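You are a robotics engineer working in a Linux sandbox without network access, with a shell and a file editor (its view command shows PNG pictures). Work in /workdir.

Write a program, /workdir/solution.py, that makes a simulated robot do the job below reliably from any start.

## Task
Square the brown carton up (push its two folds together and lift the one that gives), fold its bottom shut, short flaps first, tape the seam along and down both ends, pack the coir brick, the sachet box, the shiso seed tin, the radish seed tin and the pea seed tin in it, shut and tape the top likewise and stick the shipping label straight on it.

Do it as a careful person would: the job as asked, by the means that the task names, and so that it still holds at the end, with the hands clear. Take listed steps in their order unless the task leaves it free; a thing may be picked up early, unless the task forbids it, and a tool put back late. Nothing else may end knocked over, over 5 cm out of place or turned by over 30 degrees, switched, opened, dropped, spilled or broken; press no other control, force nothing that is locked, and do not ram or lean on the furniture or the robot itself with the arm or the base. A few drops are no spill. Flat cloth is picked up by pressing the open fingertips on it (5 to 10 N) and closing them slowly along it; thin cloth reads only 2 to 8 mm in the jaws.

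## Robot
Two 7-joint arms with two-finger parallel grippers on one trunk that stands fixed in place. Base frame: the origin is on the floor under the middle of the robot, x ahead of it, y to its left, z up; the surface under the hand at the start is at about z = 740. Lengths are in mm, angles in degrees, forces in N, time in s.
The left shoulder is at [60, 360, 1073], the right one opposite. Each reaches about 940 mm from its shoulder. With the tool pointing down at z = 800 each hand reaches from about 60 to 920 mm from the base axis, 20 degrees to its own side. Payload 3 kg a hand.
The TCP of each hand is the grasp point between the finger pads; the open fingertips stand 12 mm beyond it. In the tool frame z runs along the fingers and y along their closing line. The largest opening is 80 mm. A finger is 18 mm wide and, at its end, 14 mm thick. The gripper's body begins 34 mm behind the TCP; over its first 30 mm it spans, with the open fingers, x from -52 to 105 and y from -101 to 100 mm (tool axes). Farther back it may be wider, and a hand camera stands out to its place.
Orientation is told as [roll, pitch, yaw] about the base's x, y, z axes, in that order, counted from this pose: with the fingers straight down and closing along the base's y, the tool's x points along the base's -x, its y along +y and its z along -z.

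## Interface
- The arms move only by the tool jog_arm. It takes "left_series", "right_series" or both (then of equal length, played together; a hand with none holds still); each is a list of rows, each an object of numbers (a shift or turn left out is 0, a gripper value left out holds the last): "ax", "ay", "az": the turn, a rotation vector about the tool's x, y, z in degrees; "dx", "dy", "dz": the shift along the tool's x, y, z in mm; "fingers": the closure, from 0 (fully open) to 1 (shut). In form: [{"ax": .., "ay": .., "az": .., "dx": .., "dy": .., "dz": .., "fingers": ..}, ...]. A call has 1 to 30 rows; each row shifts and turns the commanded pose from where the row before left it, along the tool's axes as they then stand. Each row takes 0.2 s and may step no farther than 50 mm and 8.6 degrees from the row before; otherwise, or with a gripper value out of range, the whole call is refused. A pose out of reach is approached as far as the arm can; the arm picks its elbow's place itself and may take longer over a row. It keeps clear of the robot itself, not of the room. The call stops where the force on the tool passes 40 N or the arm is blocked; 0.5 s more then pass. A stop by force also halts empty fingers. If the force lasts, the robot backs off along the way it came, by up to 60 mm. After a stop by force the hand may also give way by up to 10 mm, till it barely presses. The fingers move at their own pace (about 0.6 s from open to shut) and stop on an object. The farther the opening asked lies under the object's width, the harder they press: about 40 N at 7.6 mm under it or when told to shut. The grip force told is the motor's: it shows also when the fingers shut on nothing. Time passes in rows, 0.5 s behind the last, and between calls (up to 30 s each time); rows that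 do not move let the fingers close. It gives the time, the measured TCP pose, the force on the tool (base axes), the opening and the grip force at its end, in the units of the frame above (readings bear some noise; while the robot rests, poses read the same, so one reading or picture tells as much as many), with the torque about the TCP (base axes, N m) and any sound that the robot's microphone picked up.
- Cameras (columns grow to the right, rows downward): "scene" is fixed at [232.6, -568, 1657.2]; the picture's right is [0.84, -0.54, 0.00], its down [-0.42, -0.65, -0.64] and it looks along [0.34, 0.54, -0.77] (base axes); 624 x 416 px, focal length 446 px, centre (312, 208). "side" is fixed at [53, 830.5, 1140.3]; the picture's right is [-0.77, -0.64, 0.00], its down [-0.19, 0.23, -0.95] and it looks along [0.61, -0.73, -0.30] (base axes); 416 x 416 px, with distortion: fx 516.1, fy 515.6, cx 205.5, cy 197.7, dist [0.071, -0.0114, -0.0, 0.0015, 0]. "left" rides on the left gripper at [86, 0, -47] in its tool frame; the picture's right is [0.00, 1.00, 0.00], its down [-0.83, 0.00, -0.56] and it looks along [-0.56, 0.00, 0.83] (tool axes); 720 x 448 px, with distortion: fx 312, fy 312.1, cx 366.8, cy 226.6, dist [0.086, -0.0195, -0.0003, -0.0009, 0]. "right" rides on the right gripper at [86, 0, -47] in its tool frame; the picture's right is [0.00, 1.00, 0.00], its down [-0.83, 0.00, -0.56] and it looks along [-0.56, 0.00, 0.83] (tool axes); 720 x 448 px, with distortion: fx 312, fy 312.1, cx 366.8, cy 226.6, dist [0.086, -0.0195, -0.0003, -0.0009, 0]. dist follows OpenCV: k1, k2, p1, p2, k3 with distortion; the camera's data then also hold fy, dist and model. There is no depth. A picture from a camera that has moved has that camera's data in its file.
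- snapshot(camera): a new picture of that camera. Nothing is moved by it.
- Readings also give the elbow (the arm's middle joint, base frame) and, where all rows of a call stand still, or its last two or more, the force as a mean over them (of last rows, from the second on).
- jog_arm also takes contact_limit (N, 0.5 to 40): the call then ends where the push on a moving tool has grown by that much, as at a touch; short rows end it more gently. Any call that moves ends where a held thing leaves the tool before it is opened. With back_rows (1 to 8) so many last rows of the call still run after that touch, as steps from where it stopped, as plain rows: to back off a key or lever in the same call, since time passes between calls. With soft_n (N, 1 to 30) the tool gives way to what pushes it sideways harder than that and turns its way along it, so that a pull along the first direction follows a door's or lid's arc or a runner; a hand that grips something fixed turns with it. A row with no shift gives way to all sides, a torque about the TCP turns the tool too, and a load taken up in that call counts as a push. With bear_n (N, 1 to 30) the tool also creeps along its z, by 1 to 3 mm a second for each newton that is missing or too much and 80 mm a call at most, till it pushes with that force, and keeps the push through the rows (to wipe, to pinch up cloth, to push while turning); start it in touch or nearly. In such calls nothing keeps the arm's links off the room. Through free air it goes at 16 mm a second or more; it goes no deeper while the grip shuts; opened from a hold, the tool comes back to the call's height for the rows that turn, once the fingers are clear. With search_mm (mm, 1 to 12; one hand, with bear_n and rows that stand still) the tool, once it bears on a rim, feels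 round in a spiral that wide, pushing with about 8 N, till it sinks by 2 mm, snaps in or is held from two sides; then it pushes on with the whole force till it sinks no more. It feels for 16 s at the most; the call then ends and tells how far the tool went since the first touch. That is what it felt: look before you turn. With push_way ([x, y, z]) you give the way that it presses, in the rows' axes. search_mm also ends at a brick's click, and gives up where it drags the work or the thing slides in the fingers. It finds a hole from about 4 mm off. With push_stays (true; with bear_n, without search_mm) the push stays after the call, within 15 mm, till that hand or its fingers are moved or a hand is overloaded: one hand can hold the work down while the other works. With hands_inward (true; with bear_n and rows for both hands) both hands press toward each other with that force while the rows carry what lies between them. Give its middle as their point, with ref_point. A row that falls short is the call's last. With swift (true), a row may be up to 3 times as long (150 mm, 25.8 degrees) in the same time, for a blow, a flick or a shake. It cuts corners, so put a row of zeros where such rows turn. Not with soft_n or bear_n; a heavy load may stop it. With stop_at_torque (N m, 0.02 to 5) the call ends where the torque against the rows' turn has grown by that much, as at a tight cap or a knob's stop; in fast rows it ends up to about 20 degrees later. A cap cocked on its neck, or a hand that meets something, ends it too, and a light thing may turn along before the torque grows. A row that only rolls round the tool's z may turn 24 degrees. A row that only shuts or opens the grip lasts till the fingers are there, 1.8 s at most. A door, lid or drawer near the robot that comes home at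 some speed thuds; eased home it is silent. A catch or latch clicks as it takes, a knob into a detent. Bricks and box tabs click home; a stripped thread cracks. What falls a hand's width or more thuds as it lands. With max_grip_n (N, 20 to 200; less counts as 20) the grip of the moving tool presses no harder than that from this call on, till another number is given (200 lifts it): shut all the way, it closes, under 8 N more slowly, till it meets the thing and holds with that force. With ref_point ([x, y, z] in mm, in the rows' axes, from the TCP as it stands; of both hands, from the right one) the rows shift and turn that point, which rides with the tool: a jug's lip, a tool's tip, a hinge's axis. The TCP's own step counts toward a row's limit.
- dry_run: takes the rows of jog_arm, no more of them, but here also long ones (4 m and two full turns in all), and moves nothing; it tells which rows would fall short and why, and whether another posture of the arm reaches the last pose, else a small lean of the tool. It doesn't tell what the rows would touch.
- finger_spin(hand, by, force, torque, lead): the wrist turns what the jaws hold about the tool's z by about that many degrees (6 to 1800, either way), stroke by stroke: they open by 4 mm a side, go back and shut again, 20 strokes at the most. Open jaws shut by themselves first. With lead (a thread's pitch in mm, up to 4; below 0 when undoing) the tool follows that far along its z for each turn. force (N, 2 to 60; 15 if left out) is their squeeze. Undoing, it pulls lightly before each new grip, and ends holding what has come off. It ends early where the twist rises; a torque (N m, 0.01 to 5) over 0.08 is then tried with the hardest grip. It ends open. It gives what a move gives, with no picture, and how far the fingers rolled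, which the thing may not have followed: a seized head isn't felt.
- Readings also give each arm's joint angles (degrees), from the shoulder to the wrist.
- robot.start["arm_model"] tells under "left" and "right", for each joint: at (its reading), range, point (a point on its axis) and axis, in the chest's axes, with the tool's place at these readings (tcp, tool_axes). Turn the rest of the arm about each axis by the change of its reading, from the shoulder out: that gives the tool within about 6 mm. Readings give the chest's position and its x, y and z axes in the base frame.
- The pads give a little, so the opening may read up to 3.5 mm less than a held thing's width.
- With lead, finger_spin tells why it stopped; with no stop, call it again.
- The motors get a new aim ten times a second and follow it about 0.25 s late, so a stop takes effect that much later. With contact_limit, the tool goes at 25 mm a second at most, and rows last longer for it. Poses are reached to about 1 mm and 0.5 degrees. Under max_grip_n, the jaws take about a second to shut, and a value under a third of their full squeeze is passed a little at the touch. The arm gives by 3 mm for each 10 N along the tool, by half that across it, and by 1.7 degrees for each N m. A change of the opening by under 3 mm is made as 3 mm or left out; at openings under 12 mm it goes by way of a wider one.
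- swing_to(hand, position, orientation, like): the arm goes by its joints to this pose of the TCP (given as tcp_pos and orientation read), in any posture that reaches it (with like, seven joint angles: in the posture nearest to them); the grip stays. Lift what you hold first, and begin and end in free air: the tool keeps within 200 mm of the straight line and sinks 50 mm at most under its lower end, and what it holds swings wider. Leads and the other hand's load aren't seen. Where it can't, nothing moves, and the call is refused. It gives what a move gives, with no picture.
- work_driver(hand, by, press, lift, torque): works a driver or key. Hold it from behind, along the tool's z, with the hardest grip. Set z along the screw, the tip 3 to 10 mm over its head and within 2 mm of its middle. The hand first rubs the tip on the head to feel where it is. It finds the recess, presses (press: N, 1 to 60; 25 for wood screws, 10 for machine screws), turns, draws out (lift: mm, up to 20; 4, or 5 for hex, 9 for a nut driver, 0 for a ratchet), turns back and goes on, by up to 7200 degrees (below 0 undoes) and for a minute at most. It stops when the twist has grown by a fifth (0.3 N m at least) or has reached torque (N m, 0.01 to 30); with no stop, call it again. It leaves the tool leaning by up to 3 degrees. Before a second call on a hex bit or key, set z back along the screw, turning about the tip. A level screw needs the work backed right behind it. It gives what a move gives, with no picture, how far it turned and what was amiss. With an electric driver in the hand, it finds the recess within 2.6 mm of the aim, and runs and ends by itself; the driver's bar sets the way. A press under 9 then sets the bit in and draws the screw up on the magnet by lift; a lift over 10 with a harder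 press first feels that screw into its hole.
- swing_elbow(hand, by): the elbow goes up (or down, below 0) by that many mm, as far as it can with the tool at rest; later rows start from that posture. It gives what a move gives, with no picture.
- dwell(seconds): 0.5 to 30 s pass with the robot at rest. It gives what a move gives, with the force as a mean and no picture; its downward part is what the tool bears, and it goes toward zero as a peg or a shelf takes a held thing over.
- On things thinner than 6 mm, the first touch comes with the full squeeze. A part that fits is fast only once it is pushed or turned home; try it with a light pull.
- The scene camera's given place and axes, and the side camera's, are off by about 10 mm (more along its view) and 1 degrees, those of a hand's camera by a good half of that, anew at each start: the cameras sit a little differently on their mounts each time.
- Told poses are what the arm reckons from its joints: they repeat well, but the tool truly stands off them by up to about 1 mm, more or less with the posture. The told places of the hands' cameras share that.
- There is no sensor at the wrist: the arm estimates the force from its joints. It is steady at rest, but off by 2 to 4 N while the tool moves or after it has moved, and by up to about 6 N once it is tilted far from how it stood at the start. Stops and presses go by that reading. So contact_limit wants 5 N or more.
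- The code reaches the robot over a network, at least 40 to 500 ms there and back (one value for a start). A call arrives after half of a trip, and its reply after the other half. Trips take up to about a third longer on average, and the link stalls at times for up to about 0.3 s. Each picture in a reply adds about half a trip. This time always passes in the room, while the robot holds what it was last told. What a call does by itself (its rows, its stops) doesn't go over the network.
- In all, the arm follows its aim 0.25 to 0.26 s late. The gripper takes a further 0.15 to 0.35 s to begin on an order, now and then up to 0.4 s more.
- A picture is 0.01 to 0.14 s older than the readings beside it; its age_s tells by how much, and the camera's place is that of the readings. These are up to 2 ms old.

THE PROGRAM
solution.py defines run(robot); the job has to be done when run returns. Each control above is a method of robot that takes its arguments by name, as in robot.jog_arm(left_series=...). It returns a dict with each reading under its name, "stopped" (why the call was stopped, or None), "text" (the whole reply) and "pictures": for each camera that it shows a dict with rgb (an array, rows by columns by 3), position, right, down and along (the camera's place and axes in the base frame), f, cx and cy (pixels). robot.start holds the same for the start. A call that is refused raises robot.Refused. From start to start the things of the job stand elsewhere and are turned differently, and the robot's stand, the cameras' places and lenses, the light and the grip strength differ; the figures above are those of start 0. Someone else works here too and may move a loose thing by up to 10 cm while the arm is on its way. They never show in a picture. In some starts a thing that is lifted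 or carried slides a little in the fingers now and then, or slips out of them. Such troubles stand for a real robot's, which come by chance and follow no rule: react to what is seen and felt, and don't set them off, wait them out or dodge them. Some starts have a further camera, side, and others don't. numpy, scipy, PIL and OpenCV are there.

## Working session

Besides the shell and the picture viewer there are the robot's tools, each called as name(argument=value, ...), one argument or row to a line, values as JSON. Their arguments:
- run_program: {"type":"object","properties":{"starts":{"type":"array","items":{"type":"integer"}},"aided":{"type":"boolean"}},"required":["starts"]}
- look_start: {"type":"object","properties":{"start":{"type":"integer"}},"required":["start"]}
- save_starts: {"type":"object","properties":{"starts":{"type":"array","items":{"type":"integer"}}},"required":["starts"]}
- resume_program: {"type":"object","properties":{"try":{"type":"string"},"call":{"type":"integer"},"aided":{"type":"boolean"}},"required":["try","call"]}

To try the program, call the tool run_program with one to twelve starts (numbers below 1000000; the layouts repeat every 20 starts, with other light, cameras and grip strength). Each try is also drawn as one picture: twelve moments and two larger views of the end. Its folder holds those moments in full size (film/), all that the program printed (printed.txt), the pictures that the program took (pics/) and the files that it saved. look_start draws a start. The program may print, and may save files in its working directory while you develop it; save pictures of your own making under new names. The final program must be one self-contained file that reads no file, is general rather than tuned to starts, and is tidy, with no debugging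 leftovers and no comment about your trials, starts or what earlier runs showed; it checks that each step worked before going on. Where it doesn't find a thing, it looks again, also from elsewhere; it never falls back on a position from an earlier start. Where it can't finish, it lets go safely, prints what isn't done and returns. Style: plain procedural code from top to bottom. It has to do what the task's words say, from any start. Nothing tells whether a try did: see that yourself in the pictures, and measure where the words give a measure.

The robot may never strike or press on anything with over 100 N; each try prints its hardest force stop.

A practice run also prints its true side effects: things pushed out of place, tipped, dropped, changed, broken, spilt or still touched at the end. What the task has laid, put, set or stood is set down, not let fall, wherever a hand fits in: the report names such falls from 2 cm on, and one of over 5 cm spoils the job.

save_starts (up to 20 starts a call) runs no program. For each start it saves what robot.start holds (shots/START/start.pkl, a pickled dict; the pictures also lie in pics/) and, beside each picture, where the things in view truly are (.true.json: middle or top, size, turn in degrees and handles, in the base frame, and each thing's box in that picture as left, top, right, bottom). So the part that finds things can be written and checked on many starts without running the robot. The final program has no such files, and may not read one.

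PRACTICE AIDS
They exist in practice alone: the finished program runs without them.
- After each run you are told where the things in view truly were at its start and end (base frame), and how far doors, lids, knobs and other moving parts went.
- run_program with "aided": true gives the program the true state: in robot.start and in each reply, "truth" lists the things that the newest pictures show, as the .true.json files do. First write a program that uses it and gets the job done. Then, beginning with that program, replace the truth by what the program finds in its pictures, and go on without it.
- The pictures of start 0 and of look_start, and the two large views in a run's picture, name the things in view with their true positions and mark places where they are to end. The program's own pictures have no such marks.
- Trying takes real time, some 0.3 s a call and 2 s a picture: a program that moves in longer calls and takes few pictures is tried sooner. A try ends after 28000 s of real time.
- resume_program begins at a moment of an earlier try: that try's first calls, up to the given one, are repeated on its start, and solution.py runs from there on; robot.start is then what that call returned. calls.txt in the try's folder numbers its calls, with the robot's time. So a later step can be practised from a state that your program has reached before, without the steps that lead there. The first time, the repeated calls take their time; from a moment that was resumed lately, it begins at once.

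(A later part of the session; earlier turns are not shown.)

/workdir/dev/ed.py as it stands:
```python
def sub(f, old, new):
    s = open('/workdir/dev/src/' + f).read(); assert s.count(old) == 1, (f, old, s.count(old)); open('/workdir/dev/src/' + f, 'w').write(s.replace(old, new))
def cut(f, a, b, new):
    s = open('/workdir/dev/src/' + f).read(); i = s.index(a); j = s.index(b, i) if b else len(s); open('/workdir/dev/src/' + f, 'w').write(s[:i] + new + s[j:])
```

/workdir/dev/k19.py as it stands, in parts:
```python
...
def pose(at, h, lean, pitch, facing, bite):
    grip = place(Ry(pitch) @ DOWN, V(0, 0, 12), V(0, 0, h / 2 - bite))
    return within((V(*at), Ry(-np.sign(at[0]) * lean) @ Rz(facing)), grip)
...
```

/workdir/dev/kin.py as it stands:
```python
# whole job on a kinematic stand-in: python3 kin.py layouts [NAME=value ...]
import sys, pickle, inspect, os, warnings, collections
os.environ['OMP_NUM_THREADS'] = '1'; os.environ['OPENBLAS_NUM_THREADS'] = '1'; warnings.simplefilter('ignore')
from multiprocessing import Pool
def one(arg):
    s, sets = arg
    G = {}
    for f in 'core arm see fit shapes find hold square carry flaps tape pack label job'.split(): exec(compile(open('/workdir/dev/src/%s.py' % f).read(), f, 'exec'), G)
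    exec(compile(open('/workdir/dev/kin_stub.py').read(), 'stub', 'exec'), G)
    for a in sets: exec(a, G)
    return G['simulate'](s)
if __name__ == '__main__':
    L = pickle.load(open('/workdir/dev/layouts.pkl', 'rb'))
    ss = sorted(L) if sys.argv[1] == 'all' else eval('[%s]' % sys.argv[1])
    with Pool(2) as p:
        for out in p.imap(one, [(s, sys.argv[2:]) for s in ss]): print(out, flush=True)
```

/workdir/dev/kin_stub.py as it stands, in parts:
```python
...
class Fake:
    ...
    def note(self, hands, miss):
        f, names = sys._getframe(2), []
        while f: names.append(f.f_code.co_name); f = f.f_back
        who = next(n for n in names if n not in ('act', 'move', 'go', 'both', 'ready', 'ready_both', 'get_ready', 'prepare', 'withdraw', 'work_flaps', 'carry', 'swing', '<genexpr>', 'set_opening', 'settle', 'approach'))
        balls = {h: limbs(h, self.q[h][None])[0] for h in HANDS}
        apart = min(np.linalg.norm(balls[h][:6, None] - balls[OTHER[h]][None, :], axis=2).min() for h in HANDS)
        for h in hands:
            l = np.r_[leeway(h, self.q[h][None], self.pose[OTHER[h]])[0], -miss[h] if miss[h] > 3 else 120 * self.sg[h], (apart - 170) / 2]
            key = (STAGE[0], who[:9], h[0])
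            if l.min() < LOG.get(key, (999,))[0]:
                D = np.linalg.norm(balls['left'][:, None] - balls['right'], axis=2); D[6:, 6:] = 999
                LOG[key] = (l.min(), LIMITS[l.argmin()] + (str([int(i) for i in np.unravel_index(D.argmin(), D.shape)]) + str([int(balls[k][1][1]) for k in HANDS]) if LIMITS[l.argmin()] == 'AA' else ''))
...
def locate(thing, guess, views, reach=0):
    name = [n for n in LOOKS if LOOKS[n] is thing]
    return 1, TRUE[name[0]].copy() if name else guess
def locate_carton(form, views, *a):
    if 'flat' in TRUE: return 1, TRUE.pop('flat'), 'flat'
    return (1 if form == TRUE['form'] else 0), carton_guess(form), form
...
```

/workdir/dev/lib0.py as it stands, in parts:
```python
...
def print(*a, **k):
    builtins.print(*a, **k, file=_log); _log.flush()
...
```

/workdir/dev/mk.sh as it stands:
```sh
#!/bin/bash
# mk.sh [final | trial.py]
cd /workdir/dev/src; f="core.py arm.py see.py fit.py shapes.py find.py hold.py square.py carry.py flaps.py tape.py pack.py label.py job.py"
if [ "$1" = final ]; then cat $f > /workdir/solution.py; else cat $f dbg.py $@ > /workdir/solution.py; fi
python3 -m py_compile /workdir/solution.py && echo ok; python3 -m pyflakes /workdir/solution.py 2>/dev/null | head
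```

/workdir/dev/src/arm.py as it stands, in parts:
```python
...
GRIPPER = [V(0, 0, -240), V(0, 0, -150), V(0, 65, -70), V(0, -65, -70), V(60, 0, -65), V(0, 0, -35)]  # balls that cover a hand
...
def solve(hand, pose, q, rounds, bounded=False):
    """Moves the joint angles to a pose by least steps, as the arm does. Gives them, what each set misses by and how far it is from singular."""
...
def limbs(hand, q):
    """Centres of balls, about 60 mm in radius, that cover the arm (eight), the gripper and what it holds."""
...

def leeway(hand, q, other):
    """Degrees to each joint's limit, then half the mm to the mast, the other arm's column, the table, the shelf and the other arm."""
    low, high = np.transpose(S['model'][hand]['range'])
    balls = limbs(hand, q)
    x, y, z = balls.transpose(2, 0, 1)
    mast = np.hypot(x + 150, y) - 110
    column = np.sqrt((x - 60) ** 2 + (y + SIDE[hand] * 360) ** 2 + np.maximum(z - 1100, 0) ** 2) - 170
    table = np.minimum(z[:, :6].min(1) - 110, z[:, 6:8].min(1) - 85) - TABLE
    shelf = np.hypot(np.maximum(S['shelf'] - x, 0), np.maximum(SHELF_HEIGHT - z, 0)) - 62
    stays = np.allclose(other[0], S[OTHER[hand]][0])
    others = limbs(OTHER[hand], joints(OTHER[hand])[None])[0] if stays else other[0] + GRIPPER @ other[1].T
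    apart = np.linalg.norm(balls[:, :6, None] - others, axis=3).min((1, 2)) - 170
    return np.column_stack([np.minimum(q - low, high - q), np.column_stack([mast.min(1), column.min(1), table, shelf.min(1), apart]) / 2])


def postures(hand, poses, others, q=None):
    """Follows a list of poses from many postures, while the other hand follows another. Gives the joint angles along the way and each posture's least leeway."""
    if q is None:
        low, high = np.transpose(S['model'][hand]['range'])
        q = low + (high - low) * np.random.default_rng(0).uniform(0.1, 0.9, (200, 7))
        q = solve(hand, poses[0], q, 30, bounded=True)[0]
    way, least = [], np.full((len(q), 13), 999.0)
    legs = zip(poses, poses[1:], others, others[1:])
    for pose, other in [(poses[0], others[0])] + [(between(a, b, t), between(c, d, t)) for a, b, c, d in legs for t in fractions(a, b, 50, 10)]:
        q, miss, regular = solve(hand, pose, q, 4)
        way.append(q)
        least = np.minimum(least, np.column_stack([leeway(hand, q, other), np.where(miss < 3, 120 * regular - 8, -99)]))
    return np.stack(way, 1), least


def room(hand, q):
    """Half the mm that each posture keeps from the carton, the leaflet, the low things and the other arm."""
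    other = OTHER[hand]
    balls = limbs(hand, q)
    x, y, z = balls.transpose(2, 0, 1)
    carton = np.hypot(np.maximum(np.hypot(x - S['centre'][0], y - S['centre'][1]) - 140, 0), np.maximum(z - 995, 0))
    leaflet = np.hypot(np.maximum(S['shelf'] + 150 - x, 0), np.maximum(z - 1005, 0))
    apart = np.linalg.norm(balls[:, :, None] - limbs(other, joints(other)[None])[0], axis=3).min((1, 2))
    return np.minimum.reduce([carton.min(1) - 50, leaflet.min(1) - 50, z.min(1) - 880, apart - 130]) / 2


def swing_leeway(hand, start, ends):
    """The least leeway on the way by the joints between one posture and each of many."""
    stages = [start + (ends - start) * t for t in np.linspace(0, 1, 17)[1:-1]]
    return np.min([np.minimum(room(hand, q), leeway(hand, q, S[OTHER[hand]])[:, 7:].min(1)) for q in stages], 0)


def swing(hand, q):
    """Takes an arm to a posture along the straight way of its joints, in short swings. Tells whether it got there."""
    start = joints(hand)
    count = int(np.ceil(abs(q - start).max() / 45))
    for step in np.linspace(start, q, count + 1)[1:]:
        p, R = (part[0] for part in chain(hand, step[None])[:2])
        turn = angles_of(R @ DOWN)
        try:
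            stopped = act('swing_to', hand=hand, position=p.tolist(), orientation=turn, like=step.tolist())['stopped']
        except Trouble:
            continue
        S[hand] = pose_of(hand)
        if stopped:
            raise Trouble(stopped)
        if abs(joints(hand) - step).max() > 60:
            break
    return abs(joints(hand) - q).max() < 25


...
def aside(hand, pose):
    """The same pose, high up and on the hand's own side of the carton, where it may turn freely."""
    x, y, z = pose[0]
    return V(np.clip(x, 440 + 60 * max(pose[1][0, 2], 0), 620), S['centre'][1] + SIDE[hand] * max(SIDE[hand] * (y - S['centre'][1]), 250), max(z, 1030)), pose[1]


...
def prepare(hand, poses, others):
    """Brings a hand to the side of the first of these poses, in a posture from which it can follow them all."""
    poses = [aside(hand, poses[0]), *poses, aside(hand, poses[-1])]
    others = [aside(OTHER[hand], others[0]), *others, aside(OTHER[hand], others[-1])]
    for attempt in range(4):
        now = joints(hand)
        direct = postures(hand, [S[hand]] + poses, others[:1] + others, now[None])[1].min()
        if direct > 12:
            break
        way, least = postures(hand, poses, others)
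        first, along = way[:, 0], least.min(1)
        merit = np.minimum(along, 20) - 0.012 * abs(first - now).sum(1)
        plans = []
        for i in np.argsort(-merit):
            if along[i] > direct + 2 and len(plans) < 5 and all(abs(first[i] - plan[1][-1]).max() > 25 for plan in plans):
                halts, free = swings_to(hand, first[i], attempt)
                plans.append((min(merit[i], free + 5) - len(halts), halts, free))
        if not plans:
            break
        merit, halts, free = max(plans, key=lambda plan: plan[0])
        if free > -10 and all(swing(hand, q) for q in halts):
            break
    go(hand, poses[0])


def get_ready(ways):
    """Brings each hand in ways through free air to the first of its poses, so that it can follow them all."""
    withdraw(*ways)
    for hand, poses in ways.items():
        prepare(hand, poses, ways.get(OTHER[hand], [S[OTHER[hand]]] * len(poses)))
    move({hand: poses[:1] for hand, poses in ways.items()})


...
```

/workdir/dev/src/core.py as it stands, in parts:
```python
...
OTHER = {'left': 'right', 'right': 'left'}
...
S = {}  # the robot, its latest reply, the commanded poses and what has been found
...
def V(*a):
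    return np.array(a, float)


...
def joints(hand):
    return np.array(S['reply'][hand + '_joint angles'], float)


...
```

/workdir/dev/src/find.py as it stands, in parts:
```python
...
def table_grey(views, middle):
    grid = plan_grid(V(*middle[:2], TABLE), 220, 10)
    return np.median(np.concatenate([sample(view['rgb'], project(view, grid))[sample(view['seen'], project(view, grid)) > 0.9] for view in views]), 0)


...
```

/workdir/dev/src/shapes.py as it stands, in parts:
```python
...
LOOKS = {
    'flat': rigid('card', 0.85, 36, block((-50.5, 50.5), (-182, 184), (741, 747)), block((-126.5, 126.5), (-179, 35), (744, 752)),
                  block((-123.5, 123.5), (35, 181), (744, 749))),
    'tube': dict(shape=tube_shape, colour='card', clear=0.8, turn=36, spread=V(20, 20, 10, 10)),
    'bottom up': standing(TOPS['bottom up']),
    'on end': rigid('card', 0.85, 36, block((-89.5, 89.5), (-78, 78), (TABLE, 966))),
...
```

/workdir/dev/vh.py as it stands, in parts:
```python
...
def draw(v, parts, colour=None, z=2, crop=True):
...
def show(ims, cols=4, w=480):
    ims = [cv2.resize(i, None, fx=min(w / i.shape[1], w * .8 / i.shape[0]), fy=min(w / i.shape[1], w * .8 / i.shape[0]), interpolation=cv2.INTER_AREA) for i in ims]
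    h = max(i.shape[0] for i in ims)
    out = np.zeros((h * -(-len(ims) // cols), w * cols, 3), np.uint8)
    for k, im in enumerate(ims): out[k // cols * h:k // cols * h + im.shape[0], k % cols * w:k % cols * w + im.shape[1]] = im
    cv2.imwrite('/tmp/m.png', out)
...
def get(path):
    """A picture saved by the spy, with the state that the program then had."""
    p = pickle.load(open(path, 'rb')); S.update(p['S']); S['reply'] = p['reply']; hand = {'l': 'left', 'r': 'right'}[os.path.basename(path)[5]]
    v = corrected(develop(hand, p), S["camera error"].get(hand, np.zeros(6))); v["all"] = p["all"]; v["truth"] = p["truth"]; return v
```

```bash
cd /workdir/dev; python3 - <<'E'
from ed import *
sub('arm.py', "def leeway(hand, q, other):", "def leeway(hand, q, others):")
sub('arm.py', "the table, the shelf and the other arm.", "the table, the shelf and the other arm's balls.")
sub('arm.py', """    stays = np.allclose(other[0], S[OTHER[hand]][0])
    others = limbs(OTHER[hand], joints(OTHER[hand])[None])[0] if stays else other[0] + GRIPPER @ other[1].T
""", "")
sub('arm.py', """    way, least = [], np.full((len(q), 13), 999.0)
    legs = zip(poses, poses[1:], others, others[1:])
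""", """    way, least, other_q = [], np.full((len(q), 13), 999.0), joints(OTHER[hand])[None]
    other_is_ready = np.allclose(others[0][0], S[OTHER[hand]][0])
    legs = zip(poses, poses[1:], others, others[1:])
""")
sub('arm.py', """        way.append(q)
        least = np.minimum(least, np.column_stack([leeway(hand, q, other), """, """        way.append(q)
        other_q = solve(OTHER[hand], other, other_q, 3)[0]
        balls = limbs(OTHER[hand], other_q)[0] if other_is_ready else other[0] + GRIPPER @ other[1].T
        least = np.minimum(least, np.column_stack([leeway(hand, q, balls), """)
cut('arm.py', "def room(", "def swing(", '''def room(hand, q):
    """Half the mm that each posture keeps from the carton, the leaflet, the low things, the other arm and what is fixed."""
    balls, others = limbs(hand, q), limbs(OTHER[hand], joints(OTHER[hand])[None])[0]
    x, y, z = balls.transpose(2, 0, 1)
    carton = np.hypot(np.maximum(np.hypot(x - S['centre'][0], y - S['centre'][1]) - 140, 0), np.maximum(z - 995, 0))
    leaflet = np.hypot(np.maximum(S['shelf'] + 150 - x, 0), np.maximum(z - 1005, 0))
    apart = np.linalg.norm(balls[:, :, None] - others, axis=3).min((1, 2))
    fixed = 2 * leeway(hand, q, others)[:, 7:].min(1)
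    return np.minimum.reduce([carton.min(1) - 50, leaflet.min(1) - 50, z.min(1) - 880, apart - 130, fixed]) / 2


def swing_leeway(hand, start, ends):
    """The least room on the way by the joints between one posture and each of many."""
    return np.min([room(hand, start + (ends - start) * t) for t in np.linspace(0, 1, 17)[1:-1]], 0)


''')
sub('arm.py', """    \"\"\"Brings a hand to the side of the first of these poses, in a posture from which it can follow them all.\"\"\"
    poses = [aside(hand, poses[0]), *poses, aside(hand, poses[-1])]
    others = [aside(OTHER[hand], others[0]), *others, aside(OTHER[hand], others[-1])]
""", """    \"\"\"Brings a hand to the first of these poses, in a posture from which it can follow them all while the other hand follows its own.\"\"\"
""")
sub('arm.py', """    for hand, poses in ways.items():
        prepare(hand, poses, ways.get(OTHER[hand], [S[OTHER[hand]]] * len(poses)))
""", """    round_trips = {hand: [aside(hand, poses[0]), *poses, aside(hand, poses[-1])] for hand, poses in ways.items()}
    for hand, poses in round_trips.items():
        prepare(hand, poses, round_trips.get(OTHER[hand], [S[OTHER[hand]]] * len(poses)))
""")
s=open('kin_stub.py').read()
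s=s.replace("leeway(h, self.q[h][None], self.pose[OTHER[h]])[0]", "leeway(h, self.q[h][None], V(0, 0, 9999)[None])[0]")
open('kin_stub.py','w').write(s)
E
./mk.sh; time python3 kin.py all
```

```text
ok
0 L[ 639 -457] G[ 574 -287    9] {} spot [550 -15] sw [25, 13]: 2/roll_tape/r 2AA[5, 8][149, -473]
1 L[ 512 -456] G[ 544 -280   10] {'drag': [-15.0, 20.0, -10.0]} spot [527  12] sw [52, 44]: 2/roll_tape/r -2AA[5, 8][139, -450], 6/roll_tape/r 5q6, 7/stick_lab/l 3q1
2 L[ 523 -452] G[ 500 -290   13] {'drag': [-12.0, 16.0, -8.0]} spot [538  -2] sw [52, 54]: 6/roll_tape/r 6q6
3 L[ 662 -518] G[ 651 -331   13] {'drag': [-6.0, 8.0, -4.0]} spot [562 -51] sw [34, 24]: 6/roll_tape/r -1AA[5, 8][92, -512]
4 L[ 533 -408] G[ 468 -244   12] {} spot [548  28] sw [37, 57]: 0/look_roun/l 3q4, 6/roll_tape/r 7q6, 7/stick_lab/l 5q1
5 L[ 483 -409] G[ 498 -236   11] {'drag': [-15.0, 20.0, -10.0]} spot [498  56] sw [49, 56]: 
6 L[ 648 -407] G[ 630 -236    8] {'drag': [-6.0, 8.0, -4.0]} spot [550  44] sw [31, 26]: 6/roll_tape/r 6q6
7 L[ 472 -400] G[ 455 -250   10] {'drag': [-12.0, 16.0, -8.0]} spot [487  38] sw [47, 59]: 6/take/r 5q5, 6/put_back/r 4q5, 6/release/r 4q5
8 L[ 622 -500] G[ 605 -350   10] {'drag': [-12.0, 16.0, -8.0]} spot [550 -62] sw [28, 23]: 6/roll_tape/r -0AA[5, 8][91, -511]
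9 L[ 522 -550] G[ 505 -400   10] {'drag': [-12.0, 16.0, -8.0]} spot [ 537 -112] sw [41, 45]: 
10 L[ 700 -362] G[ 620 -154   10] {} spot [600 118] sw [39, 19]: 
11 L[ 660 -506] G[ 607 -323   13] {} spot [560 -51] sw [35, 16]: 6/roll_tape/r 1AA[5, 8][111, -499]
12 L[ 622 -550] G[ 591 -386    9] {'drag': [-6.0, 8.0, -4.0]} spot [ 550 -106] sw [35, 16]: 6/roll_tape/r 2AA[5, 8][75, -554]
13 L[ 487 -461] G[ 455 -300   10] {'drag': [-6.0, 8.0, -4.0]} spot [502 -20] sw [38, 58]: 6/roll_tape/r -5AA[5, 8][83, -473]
14 L[ 672 -456] G[ 598 -289   10] {} spot [572 -17] sw [23, 19]: 2/roll_tape/r 1AA[5, 8][143, -479], 6/roll_tape/r -2AA[5, 8][115, -473]
15 L[ 621 -471] G[ 550 -280   13] {} spot [550  -8] sw [29, 21]: 
16 L[ 622 -400] G[ 605 -250   10] {'drag': [-12.0, 16.0, -8.0]} spot [550  38] sw [27, 20]: 6/follow/r 7q2, 6/roll_tape/r 4q2, 6/feel_for/r 7q2, 7/stick_lab/l 7q1
17 L[ 551 -453] G[ 490 -287    9] {} spot [550 -15] sw [42, 37]: 0/look_roun/l 3q4, 2/roll_tape/r 5q2, 6/follow/r 1q2, 6/roll_tape/r -2q2, 6/feel_for/r 0q2, 6/put_back/r 4q2
18 L[ 621 -508] G[ 601 -327    9] {} spot [550 -55] sw [26, 23]: 6/roll_tape/r 0AA[5, 8][101, -497]
19 L[ 572 -450] G[ 528 -284   14] {'drag': [-3.0, 4.0, -2.0]} spot [550  -8] sw [29, 15]: 6/roll_tape/r -4AA[5, 8][111, -447]
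real	5m56.822s
user	10m48.642s
sys	0m28.019s
```

```bash
cd /workdir/dev; cat > /tmp/lb.py <<'E'
import sys; sys.path.insert(0,'/workdir/dev')
exec(open('/workdir/dev/vh.py').read())
S['upturned']={}
for f in sorted(glob.glob('/workdir/runs/109_start207/p00[0-2]*r_*.pkl')):
    v = get(f); S['camera error']={}
    if not S['grey']: S['grey']={'right': table_grey([v], V(540,-370,0))}
    print(f[-25:], locate(LOOKS['label'], V(476,-435,0), [v], 75), locate(LOOKS['label'], V(540,-370,0), [v], 250), locate(LOOKS['tape gun'], V(540,-370,0), [v], 250))
for run in ('109_start213','109_start204','109_start209'):
    F = sorted(glob.glob('/workdir/runs/%s/p00*_find_carton.pkl' % run))[:6 if '213' in run else 2]
    for k in range(0,len(F),2):
        vs=[get(f) for f in F[k:k+2]]; S['camera error']={}
        t=time.time(); print(run, locate_carton('flat', vs, 130, 36), vs[0]['all']['brown carton']['centre'], vs[0]['all']['brown carton']['yaw'], round(time.time()-t,1))
        if k==0 and '213' in run: keep=[draw(v, LOOKS['flat']['shape'](*locate_carton('flat', vs, 130, 36)[1]), 'card', 2, False) for v in vs]
F = sorted(glob.glob('/workdir/runs/109_start209/p0[23]*_find_carton.pkl'))
F=[f for f in F if f.split('/p')[-1]>'0290'][:6]
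for k in range(0,6,2):
    vs=[get(f) for f in F[k:k+2]]
    t=time.time(); print(locate_carton('bottom up', vs, 250, 90), round(time.time()-t,1))
show(keep,2,800)
E
python3 /tmp/lb.py
```

```text
tart207/p0007r_survey.pkl (np.float64(1.030701754385965), array([ 469.3, -404.1,    0.1])) (np.float64(1.030701754385965), array([ 469.3, -404.1,    0.1])) (np.float64(1.0118319053447573), array([ 451.3, -254.9,    9.8]))
_start207/p0010r_find.pkl (np.float64(1.0083102493074791), array([ 468.3, -403.7,    0.1])) (np.float64(0.4111842105263158), array([ 705.8, -364.5,    3.7])) (np.float64(0.9847198641765704), array([ 449.8, -254. ,    9.8]))
_start207/p0014r_find.pkl (np.float64(1.0083102493074791), array([ 474. , -404.4,    0.4])) (np.float64(1.0083102493074791), array([ 474. , -404.4,    0.4])) (np.float64(0.9753742153549011), array([ 456.4, -255. ,    9.7]))
_start207/p0021r_find.pkl (np.float64(1.0526315789473684), array([ 470.3, -403.9,   -0.1])) (np.float64(1.0526315789473684), array([ 470.3, -403.9,   -0.1])) (np.float64(0.9815078236130869), array([ 455.2, -253.1,    9.8]))
_start207/p0025r_find.pkl (np.float64(1.0333172380492517), array([ 466.1, -397.6,   -0. ])) (np.float64(1.0333172380492517), array([ 466. , -397.6,   -0. ])) (np.float64(0.44254781096886364), array([ 447.9, -252. ,    9.7]))
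_start207/p0029r_find.pkl (np.float64(1.0225563909774436), array([ 463.7, -403.8,    0.3])) (np.float64(1.0225563909774436), array([ 463.7, -403.8,    0.3])) (np.float64(0.9907120743034056), array([ 445.6, -254.1,    9.7]))
109_start213 (np.float64(1.1007727487777952), array([391.5, -26.8,  -8.1]), 'flat') [401.0, 47.0, 742.0] -98.0 0.9
109_start213 (np.float64(1.11969720864217), array([391.9, -27.3,  -8.2]), 'flat') [401.0, 47.0, 742.0] -98.0 0.9
109_start213 (np.float64(1.1054500540373629), array([390.9, -26.1,  -8.2]), 'flat') [401.0, 47.0, 742.0] -98.0 0.9
109_start204 (np.float64(1.05629348513599), array([506.7,  42.2,  19.2]), 'flat') [483.0, 106.0, 742.0] -70.0 0.2
109_start209 (np.float64(1.0816936231585454), array([ 459.8, -121.7,    0.3]), 'flat') [460.0, -45.0, 742.0] -90.0 0.9
(np.float64(0.7985347985347985), array([ 547.9, -108.3,   38.3,    0.6,  100.2,   97.7,   85.1,   85.8]), 'bottom up') 2.0
(np.float64(0.7785336356764928), array([ 549.2, -107.5, -142.4,    0.5,  100.6,  101.1,   87.6,   87.6]), 'bottom up') 1.9
(np.float64(0.8195072900955254), array([ 547.5, -109. ,   38.5,    0.7,   97.3,  102.3,   85.5,   87.9]), 'bottom up') 2.1
```

View /tmp/m.png

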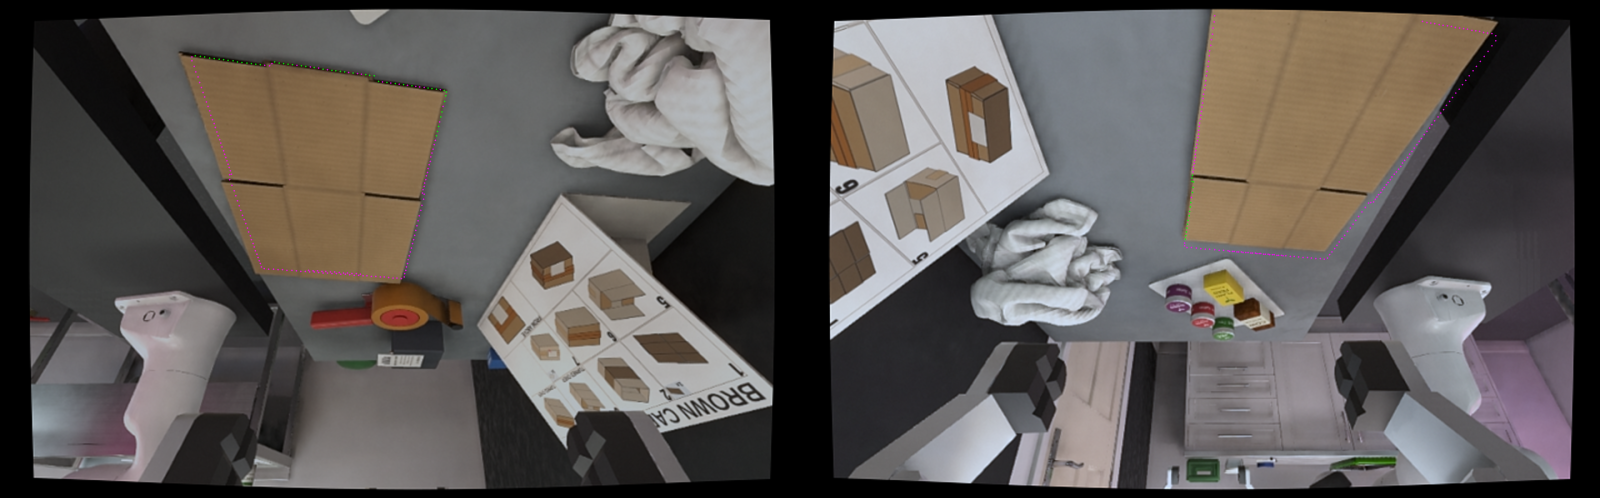

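```bash
cd /workdir/dev; ./mk.sh; cat > /workdir/dev/rep.sh <<'E'
#!/bin/bash
# rep.sh NNN : digest of a batch
cd /workdir/runs; for d in $1_*; do echo == $d; cat $d/printed.txt | cut -c1-200; grep -E "TROUBLE|CRASH|END|refused|tight|heard|stopped|labelled T|MOVED|calibrated|out of reach" $d/log.txt | grep -vE "MOVED (coir|sachet|shiso|radish|pea|spare tape|shipping)|changed by as much" | cut -c1-260 | head -${2:-14}; done; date
E
chmod +x rep.sh
```

```text
ok
```

run_program(
  starts=[213,207,209,205],
  aided=true,
)

```text
start 213: the program ran to its end; ended at 1840 s after 1025 calls; force stops 0; side effects: none; picture: runs/110_start213/film.png
truly, at the start (base frame, mm): brown carton middle [401.0, 47.0, 742.0], turned -98.0 degrees; coir brick middle [395.0, 397.0, 763.0], turned 34.0 degrees; brown carton inside top [357.0, 53.0, 818.0], turned -98.0 degrees; sachet box middle [468.0, 277.0, 761.0], turned 27.0 degrees; shiso seed tin middle [560.0, 307.0, 766.0], turned 23.0 degrees; radish seed tin middle [512.0, 385.0, 766.0], turned 33.0 degrees; pea seed tin middle [464.0, 464.0, 766.0], turned 43.0 degrees; shipping label middle [487.0, -461.0, 815.0], turned -95.0 degrees; picking board middle [471.0, 361.0, 743.0], turned 31.0 degrees; brown carton front top flap middle [489.0, 34.0, 742.0], turned to 0.0 degrees (shut 90.0, open 0.0); brown carton left top flap middle [491.0, 70.0, 748.0], turned to 0.0 degrees (shut 90.0, open 0.0); brown carton back top flap middle [468.0, -114.0, 751.0], turned to 0.0 degrees (shut 90.0, open 0.0); brown carton left wall middle [407.0, 82.0, 748.0], turned to 2.0 degrees (shut 90.0, open 0.0); brown carton right top flap middle [459.0, -148.0, 744.0], turned to -0.0 degrees (shut 90.0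, open 0.0); brown carton back wall middle [380.0, -101.0, 751.0], turned to 178.0 degrees (shut 90.0, open 0.0); brown carton right wall middle [375.0, -136.0, 744.0], turned to 2.0 degrees (shut 90.0, open 0.0)
truly, at the end (base frame, mm): brown carton middle [464.0, 46.0, 792.0], turned 30.0 degrees; coir brick middle [513.0, 13.0, 763.0], turned 33.0 degrees; brown carton inside top [502.0, -20.0, 748.0], turned 30.0 degrees; sachet box middle [460.0, -8.0, 762.0], turned 32.0 degrees; shiso seed tin middle [508.0, -72.0, 766.0], turned -137.0 degrees; radish seed tin middle [481.0, 18.0, 798.0], turned -67.0 degrees; pea seed tin middle [510.0, -29.0, 803.0], turned -55.0 degrees; shipping label middle [525.0, -46.0, 845.0], turned -60.0 degrees; brown carton front top flap middle [483.0, 13.0, 843.0], turned to 90.2 degrees (shut 90.0, open 0.0); brown carton back top flap middle [527.0, -51.0, 843.0], turned to 90.2 degrees (shut 90.0, open 0.0); brown carton left top flap middle [440.0, -54.0, 839.0], turned to 89.9 degrees (shut 90.0, open 0.0); red tape gun middle [449.0, -296.0, 769.0], turned 6.0 degrees; brown carton right top flap middle [569.0, 17.0, 839.0], turned to 89.9 degrees (shut 90.0, open 0.0); brown carton back wall middle [546.0, -84.0, 792.0], turned to 92.5 degrees (shut 90.0, open 0.0); brown carton left wall middle [408.0, -75.0, 792.0], turned to 87.5 degrees (shut 90.0, open 0.0); brown carton right wall middle [602.0, 37.0, 792.0], turned to 87.5 degrees (shut 90.0, open 0.0)
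truly, parts that move: brown carton front top flap turns from 90 (shut) to 0 (open) degrees: 0 at the start, -114.3 to 90.3 on the way, 90.2 at the end; brown carton left top flap turns from 90 (shut) to 0 (open) degrees: 0 at the start, -124.3 to 153.8 on the way, 89.9 at the end; brown carton back top flap turns from 90 (shut) to 0 (open) degrees: 0 at the start, -118.6 to 90.3 on the way, 90.2 at the end; brown carton left wall turns from 90 (shut) to 0 (open) degrees: 2 at the start, 2 to 135 on the way, 87.5 at the end; brown carton right top flap turns from 90 (shut) to 0 (open) degrees: -0 at the start, -126.7 to 150.7 on the way, 89.9 at the end; brown carton back wall turns from 90 (shut) to 0 (open) degrees: 178 at the start, 45 to 178 on the way, 92.5 at the end; brown carton right wall turns from 90 (shut) to 0 (open) degrees: 2 at the start, 2 to 135 on the way, 87.5 at the end; brown carton right bottom flap turns from 90 (shut) to 0 (open) degrees: -0 at the start, -0 to 150.4 on the way, 89.7 at the end
The carton is packed, taped and labelled.

start 207: the program ran to its end; ended at 1674 s after 943 calls; force stops 0; side effects: none; picture: runs/110_start207/film.png
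truly, at the start (base frame, mm): brown carton middle [410.0, 105.0, 742.0], turned -90.0 degrees; coir brick middle [385.0, 419.0, 763.0], turned 76.0 degrees; brown carton inside top [365.0, 105.0, 818.0], turned -90.0 degrees; sachet box middle [519.0, 379.0, 761.0], turned 69.0 degrees; shiso seed tin middle [567.0, 463.0, 766.0], turned 65.0 degrees; radish seed tin middle [479.0, 489.0, 766.0], turned 75.0 degrees; pea seed tin middle [391.0, 515.0, 766.0], turned 85.0 degrees; shipping label middle [472.0, -400.0, 815.0], turned -90.0 degrees; picking board middle [465.0, 443.0, 743.0], turned 73.0 degrees; brown carton back wall middle [410.0, -45.0, 751.0], turned to 178.0 degrees (shut 90.0, open 0.0); brown carton left wall middle [410.0, 140.0, 748.0], turned to 2.0 degrees (shut 90.0, open 0.0); brown carton back bottom flap middle [321.0, -45.0, 751.0], turned to 0.0 degrees (shut 90.0, open 0.0); brown carton back top flap middle [499.0, -45.0, 751.0], turned to 0.0 degrees (shut 90.0, open 0.0); brown carton front bottom flap middle [321.0, 105.0, 742.0], turned to 0.0 degrees (shut 90.0, open 0.0); brown carton front top flap middle [499.0, 105.0, 742.0], turned to 0.0 degrees (shut 90.0, open 0.0); brown carton left bottom flap middle [325.0, 140.0, 748.0], turned to 0.0 degrees (shut 90.0, open 0.0)
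truly, at the end (base frame, mm): brown carton middle [447.0, -34.0, 792.0], turned 130.0 degrees; coir brick middle [470.0, 21.0, 763.0], turned 131.0 degrees; brown carton inside top [506.0, 15.0, 748.0], turned 130.0 degrees; sachet box middle [502.0, -29.0, 762.0], turned 131.0 degrees; shiso seed tin middle [553.0, 31.0, 766.0], turned 6.0 degrees; radish seed tin middle [472.0, -11.0, 798.0], turned 78.0 degrees; pea seed tin middle [512.0, 28.0, 803.0], turned 88.0 degrees; shipping label middle [472.0, -400.0, 815.0], turned -90.0 degrees; brown carton left top flap middle [551.0, -40.0, 839.0], turned to 89.9 degrees (shut 90.0, open 0.0); brown carton front top flap middle [477.0, -10.0, 843.0], turned to 90.2 degrees (shut 90.0, open 0.0); brown carton right top flap middle [458.0, 74.0, 839.0], turned to 89.9 degrees (shut 90.0, open 0.0); red tape gun middle [446.0, -248.0, 769.0], turned 0.0 degrees; brown carton left wall middle [577.0, -68.0, 793.0], turned to 87.9 degrees (shut 90.0, open 0.0); brown carton back top flap middle [532.0, 44.0, 843.0], turned to 90.0 degrees (shut 90.0, open 0.0); brown carton right wall middle [432.0, 103.0, 793.0], turned to 87.9 degrees (shut 90.0, open 0.0); brown carton back wall middle [562.0, 69.0, 793.0], turned to 92.1 degrees (shut 90.0, open 0.0)
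truly, parts that move: brown carton back wall turns from 90 (shut) to 0 (open) degrees: 178 at the start, 45 to 178 on the way, 92.1 at the end; brown carton left wall turns from 90 (shut) to 0 (open) degrees: 2 at the start, 2 to 135 on the way, 87.9 at the end; brown carton back bottom flap turns from 90 (shut) to 0 (open) degrees: 0 at the start, -90.3 to 90.3 on the way, 89.9 at the end; brown carton back top flap turns from 90 (shut) to 0 (open) degrees: 0 at the start, -116.9 to 90.3 on the way, 90 at the end; brown carton front bottom flap turns from 90 (shut) to 0 (open) degrees: 0 at the start, -89.7 to 90.3 on the way, 89.9 at the end; brown carton front top flap turns from 90 (shut) to 0 (open) degrees: 0 at the start, -118.3 to 90.3 on the way, 90.2 at the end; brown carton left bottom flap turns from 90 (shut) to 0 (open) degrees: 0 at the start, 0 to 147.7 on the way, 89.7 at the end; brown carton left top flap turns from 90 (shut) to 0 (open) degrees: 0 at the start, -127.1 to 152.5 on the way, 89.9 at the end
Stopped, because it did not work out in four tries. Not done: taping its top, sticking the label on, putting the gun back.

start 209: the program ran to its end; ended at 572 s after 345 calls; force stops 0; side effects: none; picture: runs/110_start209/film.png
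truly, at the start (base frame, mm): brown carton middle [460.0, -45.0, 742.0], turned -90.0 degrees; coir brick middle [443.0, 349.0, 763.0], turned 25.0 degrees; brown carton inside top [415.0, -45.0, 818.0], turned -90.0 degrees; sachet box middle [496.0, 220.0, 761.0], turned 18.0 degrees; shiso seed tin middle [591.0, 235.0, 766.0], turned 14.0 degrees; radish seed tin middle [556.0, 320.0, 766.0], turned 24.0 degrees; pea seed tin middle [521.0, 406.0, 766.0], turned 34.0 degrees; shipping label middle [522.0, -550.0, 815.0], turned -90.0 degrees; picking board middle [512.0, 302.0, 743.0], turned 22.0 degrees; brown carton back top flap middle [549.0, -195.0, 751.0], turned to 0.0 degrees (shut 90.0, open 0.0); brown carton front top flap middle [549.0, -45.0, 742.0], turned to 0.0 degrees (shut 90.0, open 0.0); brown carton back wall middle [460.0, -195.0, 751.0], turned to 178.0 degrees (shut 90.0, open 0.0); brown carton left top flap middle [545.0, -10.0, 748.0], turned to 0.0 degrees (shut 90.0, open 0.0); brown carton left wall middle [460.0, -10.0, 748.0], turned to 2.0 degrees (shut 90.0, open 0.0); brown carton right wall middle [460.0, -230.0, 744.0], turned to 2.0 degrees (shut 90.0, open 0.0); brown carton back bottom flap middle [371.0, -195.0, 751.0], turned to 0.0 degrees (shut 90.0, open 0.0)
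truly, at the end (base frame, mm): brown carton middle [595.0, -63.0, 866.0], turned 130.0 degrees; coir brick middle [443.0, 349.0, 763.0], turned 25.0 degrees; brown carton inside top [536.0, -112.0, 911.0], turned 130.0 degrees; sachet box middle [496.0, 220.0, 761.0], turned 18.0 degrees; shiso seed tin middle [591.0, 235.0, 766.0], turned 14.0 degrees; radish seed tin middle [556.0, 320.0, 766.0], turned 24.0 degrees; pea seed tin middle [521.0, 406.0, 766.0], turned 34.0 degrees; shipping label middle [522.0, -550.0, 815.0], turned -90.0 degrees; brown carton right bottom flap middle [487.0, -55.0, 913.0], turned to 89.9 degrees (shut 90.0, open 0.0); brown carton left bottom flap middle [583.0, -167.0, 913.0], turned to 89.9 degrees (shut 90.0, open 0.0); brown carton right wall middle [463.0, -25.0, 866.0], turned to 88.7 degrees (shut 90.0, open 0.0); brown carton back bottom flap middle [504.0, -135.0, 917.0], turned to 90.0 degrees (shut 90.0, open 0.0); brown carton front bottom flap middle [566.0, -87.0, 917.0], turned to 90.2 degrees (shut 90.0, open 0.0); brown carton left wall middle [607.0, -197.0, 866.0], turned to 88.7 degrees (shut 90.0, open 0.0); brown carton back wall middle [475.0, -159.0, 866.0], turned to 91.3 degrees (shut 90.0, open 0.0); red tape gun middle [492.0, -382.0, 769.0], turned 1.0 degrees
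truly, parts that move: brown carton back top flap turns from 90 (shut) to 0 (open) degrees: 0 at the start, -0.2 to 1.3 on the way, 0.7 at the end; brown carton front top flap turns from 90 (shut) to 0 (open) degrees: 0 at the start, 0 to 1.5 on the way, 0.6 at the end; brown carton back wall turns from 90 (shut) to 0 (open) degrees: 178 at the start, 45 to 178 on the way, 91.3 at the end; brown carton left top flap turns from 90 (shut) to 0 (open) degrees: 0 at the start, 0 to 0 on the way, 0 at the end; brown carton left wall turns from 90 (shut) to 0 (open) degrees: 2 at the start, 2 to 135 on the way, 88.7 at the end; brown carton right wall turns from 90 (shut) to 0 (open) degrees: 2 at the start, 2 to 135 on the way, 88.7 at the end; brown carton back bottom flap turns from 90 (shut) to 0 (open) degrees: 0 at the start, -88.2 to 90.3 on the way, 90 at the end; brown carton right bottom flap turns from 90 (shut) to 0 (open) degrees: -0 at the start, -0 to 150 on the way, 89.9 at the end
Stopped, because it did not work out in four tries. Not done: taping its bottom, turning it over, packing the goods, folding its top, taping its top, sticking the label on, putting the gun back.

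start 205: the program ran to its end; ended at 587 s after 363 calls; force stops 0; side effects: none; picture: runs/110_start205/film.png
truly, at the start (base frame, mm): brown carton middle [425.0, 116.0, 742.0], turned -59.0 degrees; coir brick middle [422.0, 396.0, 763.0], turned 77.0 degrees; brown carton inside top [387.0, 93.0, 818.0], turned -59.0 degrees; sachet box middle [557.0, 358.0, 761.0], turned 70.0 degrees; shiso seed tin middle [604.0, 443.0, 766.0], turned 66.0 degrees; radish seed tin middle [515.0, 468.0, 766.0], turned 76.0 degrees; pea seed tin middle [427.0, 492.0, 766.0], turned 86.0 degrees; shipping label middle [483.0, -409.0, 815.0], turned -91.0 degrees; picking board middle [502.0, 421.0, 743.0], turned 74.0 degrees; brown carton back top flap middle [579.0, 34.0, 751.0], turned to 0.0 degrees (shut 90.0, open 0.0); brown carton right top flap middle [594.0, 2.0, 744.0], turned to -0.0 degrees (shut 90.0, open 0.0); brown carton back wall middle [503.0, -12.0, 751.0], turned to 178.0 degrees (shut 90.0, open 0.0); brown carton back bottom flap middle [427.0, -58.0, 751.0], turned to 0.0 degrees (shut 90.0, open 0.0); brown carton right bottom flap middle [449.0, -86.0, 744.0], turned to -0.0 degrees (shut 90.0, open 0.0); brown carton front top flap middle [501.0, 162.0, 742.0], turned to 0.0 degrees (shut 90.0, open 0.0); carton leaflet middle [862.0, -174.0, 873.0], turned -90.0 degrees
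truly, at the end (base frame, mm): brown carton middle [558.0, 105.0, 866.0], turned 130.0 degrees; coir brick middle [422.0, 396.0, 763.0], turned 77.0 degrees; brown carton inside top [499.0, 56.0, 911.0], turned 130.0 degrees; sachet box middle [557.0, 358.0, 761.0], turned 70.0 degrees; shiso seed tin middle [604.0, 443.0, 766.0], turned 66.0 degrees; radish seed tin middle [515.0, 468.0, 766.0], turned 76.0 degrees; pea seed tin middle [427.0, 492.0, 766.0], turned 86.0 degrees; shipping label middle [483.0, -409.0, 815.0], turned -91.0 degrees; brown carton right bottom flap middle [451.0, 113.0, 913.0], turned to 89.9 degrees (shut 90.0, open 0.0); brown carton left bottom flap middle [545.0, 0.0, 913.0], turned to 89.9 degrees (shut 90.0, open 0.0); brown carton back bottom flap middle [468.0, 32.0, 917.0], turned to 90.0 degrees (shut 90.0, open 0.0); brown carton right wall middle [427.0, 142.0, 866.0], turned to 89.3 degrees (shut 90.0, open 0.0); brown carton front bottom flap middle [528.0, 80.0, 917.0], turned to 90.2 degrees (shut 90.0, open 0.0); brown carton left wall middle [569.0, -30.0, 866.0], turned to 89.3 degrees (shut 90.0, open 0.0); brown carton back wall middle [438.0, 8.0, 866.0], turned to 90.7 degrees (shut 90.0, open 0.0); red tape gun middle [482.0, -216.0, 769.0], turned 0.0 degrees
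truly, parts that move: brown carton back top flap turns from 90 (shut) to 0 (open) degrees: 0 at the start, 0 to 1.1 on the way, 0.6 at the end; brown carton right top flap turns from 90 (shut) to 0 (open) degrees: -0 at the start, -0 to 0.1 on the way, 0.1 at the end; brown carton back wall turns from 90 (shut) to 0 (open) degrees: 178 at the start, 45 to 178 on the way, 90.7 at the end; brown carton back bottom flap turns from 90 (shut) to 0 (open) degrees: 0 at the start, -89.6 to 90.3 on the way, 90 at the end; brown carton right bottom flap turns from 90 (shut) to 0 (open) degrees: -0 at the start, -0 to 155.5 on the way, 89.9 at the end; brown carton front top flap turns from 90 (shut) to 0 (open) degrees: 0 at the start, 0 to 1.2 on the way, 1 at the end; brown carton left top flap turns from 90 (shut) to 0 (open) degrees: 0 at the start, 0 to 0 on the way, 0 at the end; brown carton left wall turns from 90 (shut) to 0 (open) degrees: 2 at the start, 2 to 135 on the way, 89.3 at the end
Stopped, because it did not work out in four tries. Not done: taping its bottom, turning it over, packing the goods, folding its top, taping its top, sticking the label on, putting the gun back.
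```

```bash
/workdir/dev/rep.sh 110
```

```text
== 110_start205
Stopped, because it did not work out in four tries. Not done: taping its bottom, turning it over, packing the goods, folding its top, taping its top, sticking the label on, putting the gun back.
 #40 calibrated [ 2.1 -0.7 -1.3 -0.7  0.1 -0.1] 0.52
 #40 calibrated [-3.8  3.9 -0.7 -0.3  0.1 -0.1] 0.47
#363 END t=587 cpu 47
== 110_start207
Stopped, because it did not work out in four tries. Not done: taping its top, sticking the label on, putting the gun back.
 #37 calibrated [ 1.4  2.2 -5.   0.2 -0.1 -0.4] 0.51
 #37 calibrated [  2.5   5.9 -13.8  -0.2   0.4  -0.2] 0.56
 #246 ['stopped in row 4 (right hand): the held thing left the tool; the commanded pose is now the measured one']
 #246 TROUBLE stopped in row 4 (right hand): the held thing left the tool; the commanded pose is now the measured one [('tape_half', 1245), ('follow', 798), ('go', 181), ('move', 174)] L [460.2  71.  924.6] [-1.   1.3  8.2] R [ 453.5 -254.7  872. ] [ 0.2  0.7 
 #803 tight right 2/4
#943 END t=1673 cpu 93
== 110_start209
Stopped, because it did not work out in four tries. Not done: taping its bottom, turning it over, packing the goods, folding its top, taping its top, sticking the label on, putting the gun back.
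 #40 calibrated [ 2.2 -0.9 -3.3  0.3  0.   0.3] 0.47
 #40 calibrated [ 4.1 -0.6  0.9 -0.4 -0.3  0. ] 0.52
#345 END t=571 cpu 40
== 110_start213
The carton is packed, taped and labelled.
 #44 calibrated [-1.6 -4.3 10.   0.3  0.5  0.2] 0.44
 #44 calibrated [ 3.   7.9 -2.5 -0.2 -0.2  0.4] 0.51
#1025 labelled True q 0.88 {'centre': [525.0, -46.0, 845.0], 'yaw': -60.0, 'tilt': 0}
#1025 END t=1839 cpu 112
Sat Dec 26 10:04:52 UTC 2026
```

```bash
cd /workdir/runs; for d in 110_start205 110_start209 110_start207; do echo == $d; tail -18 $d/log.txt | cut -c1-170; done; echo; sed -n '/^#2[0-9][0-9]\|^ #2[0-9][0-9]\|^  #2[0-9][0-9]/p' 110_start207/log.txt | cut -c1-200 | head -40
```

```text
== 110_start205
#202 tape_half t=329
 #202 drag_gun t=329
  #210 found tape gun q 1.02 [ 498.2 -235.5   10.7] err [ 0.2  0.5 -0.3]
  #217 found tape gun q 1.02 [ 482.7 -215.9    0.5] err [-0.3  0.1 -0.5]
 #224 carton bottom up [498.9  58.9 -48.8   0.5  45.2  44.   88.   88. ] true [557.0, 108.0, 866.0] 131.0/90 baB=44 frB=46 leB=87 riB=90
 #239 found tape gun q 0.99 [ 482.9 -215.9    0.5] err [-0.1  0.1 -0.5]
 #260 felt -7.5 [ 4.1 -7.2 -0.5] FL [-1.6  2.2 22.2]
 #273 felt -4.5 [ 0.8 -2.1  8.5] FL [-0.4  1.4 21.7]
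#289 carton bottom up [498.9  59.2 -48.7   0.2  89.9  89.8  87.8  88. ] true [557.0, 109.0, 866.0] 131.0/90 baB=90 frB=90 leB=90 riB=90
#289 swivel 40 t=470
#307 carton bottom up [451.9  19.   40.4   0.4  90.   90.   87.7  88. ] true [403.0, 78.0, 866.0] -140.0/90 baB=90 frB=90 leB=90 riB=90
#307 swivel -50 t=498
#326 carton bottom up [500.2  54.6 -50.    0.3  89.7  90.   87.7  88. ] true [560.0, 103.0, 866.0] 130.0/90 baB=90 frB=90 leB=90 riB=90
#326 swivel 40 t=529
#344 carton bottom up [446.7  15.5  40.2   0.4  90.   90.   88.1  81.6] true [398.0, 75.0, 866.0] -140.0/90 baB=90 frB=90 leB=90 riB=90
#344 swivel -50 t=557
#363 carton bottom up [498.6  56.3 -50.1   0.3  89.   89.5  88.1  84.3] true [558.0, 105.0, 866.0] 130.0/90 baB=90 frB=90 leB=90 riB=90
#363 END t=587 cpu 47
== 110_start209
#188 tape_half t=306
 #188 drag_gun t=306
  #193 found tape gun q 0.99 [ 505.2 -399.7    9.8] err [ 0.2  0.3 -0.2]
  #200 found tape gun q 1.01 [ 493.5 -383.1    1.5] err [ 0.5 -0.1 -0.5]
 #207 carton bottom up [ 536.6 -109.6  -49.1    1.    47.7   47.1   88.    88. ] true [595.0, -60.0, 866.0] 131.0/90 baB=46 frB=47 leB=88 riB=88
 #223 found tape gun q 1.04 [ 493.3 -383.3    1.5] err [ 0.3 -0.3 -0.5]
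 #242 felt -4.5 [ 5.7 -6.1 -2.2] FL [-2.  -0.3 17.4]
 #253 felt -1.5 [-0.5  1.6  5.7] FL [-1.4 -1.2 17. ]
#269 carton bottom up [ 535.7 -108.5  -49.2    0.9   89.6   90.    88.    88. ] true [594.0, -60.0, 866.0] 131.0/90 baB=90 frB=90 leB=90 riB=90
#269 swivel 40 t=443
#289 carton bottom up [ 507.5 -136.4   40.9    0.9   90.    90.    87.7   88. ] true [459.0, -77.0, 866.0] -140.0/90 baB=90 frB=90 leB=90 riB=90
#289 swivel -50 t=475
#308 carton bottom up [ 530.1 -104.5  -50.1    0.8   87.8   90.    87.4   88. ] true [590.0, -57.0, 866.0] 130.0/90 baB=90 frB=90 leB=90 riB=90
#308 swivel 40 t=509
#326 carton bottom up [ 484.2 -155.9   40.2    1.1   90.    90.    84.2   87.7] true [436.0, -96.0, 866.0] -141.0/90 baB=90 frB=90 leB=90 riB=90
#326 swivel -50 t=538
#345 carton bottom up [ 535.4 -110.5  -50.2    0.9   88.6   89.8   84.8   85.3] true [595.0, -63.0, 866.0] 130.0/90 baB=90 frB=90 leB=90 riB=90
#345 END t=571 cpu 40
== 110_start207
 #849 ["stopped in row 3 (right hand): the force on the tool changed by as much as was asked; the commanded pose now lies on the row's line, as far along as the tool go"]
#860 carton upright [485.1  42.7 -50.8  -2.2  89.9  90.   90.   89.2] true [427.0, -8.0, 792.0] 129.0/90 baT=90 frT=90 leT=90 riT=90
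#860 taped share 0.19
#860 swivel 40 t=1525
 #871 MOVED sachet box [491.0, 7.0, 761.0] 176.0 -> [505.0, 8.0, 761.0] -139.0 7
#880 carton upright [459.3  12.7  40.5  -2.   90.   90.   90.   90. ] true [511.0, -45.0, 792.0] -140.0/90 baT=90 frT=90 leT=90 riT=90
#880 swivel -50 t=1562
 #890 MOVED coir brick [449.0, 2.0, 763.0] 177.0 -> [464.0, 29.0, 763.0] 132.0 6
 #890 MOVED shiso seed tin [499.0, 69.0, 766.0] 52.0 -> [547.0, 41.0, 766.0] 7.0 5
#899 carton upright [498.2  25.5 -49.8  -2.1  90.   90.   90.   89.9] true [441.0, -26.0, 792.0] 130.0/90 baT=90 frT=90 leT=90 riT=90
#899 swivel 40 t=1597
 #909 MOVED sachet box [507.0, -3.0, 762.0] 176.0 -> [512.0, 14.0, 762.0] -139.0 8
#920 carton upright [465.2  18.4  40.1  -2.   90.   90.   90.   90. ] true [516.0, -39.0, 792.0] -140.0/90 baT=90 frT=90 leT=90 riT=90
#920 swivel -50 t=1632
 #934 MOVED coir brick [459.0, 5.0, 763.0] 177.0 -> [470.0, 21.0, 763.0] 131.0 6
 #934 MOVED shiso seed tin [510.0, 72.0, 766.0] 51.0 -> [553.0, 32.0, 766.0] 6.0 5
#943 carton upright [504.8  17.9 -49.9  -2.2  90.   90.   89.9  90. ] true [447.0, -34.0, 792.0] 130.0/90 baT=90 frT=90 leT=90 riT=90
#943 END t=1673 cpu 93

#201 carton bottom up [489.3  39.1 -48.    1.   45.   44.   88.   88.7] true [547.0, 89.0, 866.0] 132.0/90 baB=44 frB=44 leB=88 riB=90
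#201 tape_half t=356
 #201 drag_gun t=356
  #209 found tape gun q 1.04 [ 454.4 -249.3   10.3] err [-0.6  0.7  0.3]
  #216 found tape gun q 1.04 [ 441.9 -233.2    2.3] err [-1.1  0.8  0.3]
 #223 carton bottom up [489.1  38.9 -48.    1.1  44.9  43.9  88.   88.7] true [547.0, 89.0, 866.0] 132.0/90 baB=44 frB=44 leB=88 riB=90
 #240 found tape gun q 0.93 [ 442.2 -233.9    2.7] err [-0.8  0.1  0.7]
 #246 ['stopped in row 4 (right hand): the held thing left the tool; the commanded pose is now the measured one']
 #246 TROUBLE stopped in row 4 (right hand): the held thing left the tool; the commanded pose is now the measured one [('tape_half', 1245), ('follow', 798), ('go', 181), ('move', 174)] L [460.2  71.  
#247 let_go t=426
#259 carton bottom up [486.6  42.5 -47.7   1.3  53.2  53.2  88.   88.7] true [545.0, 92.0, 866.0] 132.0/90 baB=53 frB=53 leB=88 riB=90
#259 tape_half t=443
 #259 drag_gun t=443
  #267 found tape gun q 1.01 [ 482.1 -253.4    6.2] err [-0.9  1.6  0.2]
  #273 found tape gun q 1.02 [ 481.9 -253.7    6.2] err [-1.1  1.3  0.2]
  #280 found tape gun q 1.04 [ 447.4 -246.3    0. ] err [-0.6  1.7  0. ]
 #289 carton bottom up [486.6  42.5 -47.7   1.3  53.   53.2  88.   88.8] true [545.0, 92.0, 866.0] 132.0/90 baB=53 frB=53 leB=88 riB=90
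```

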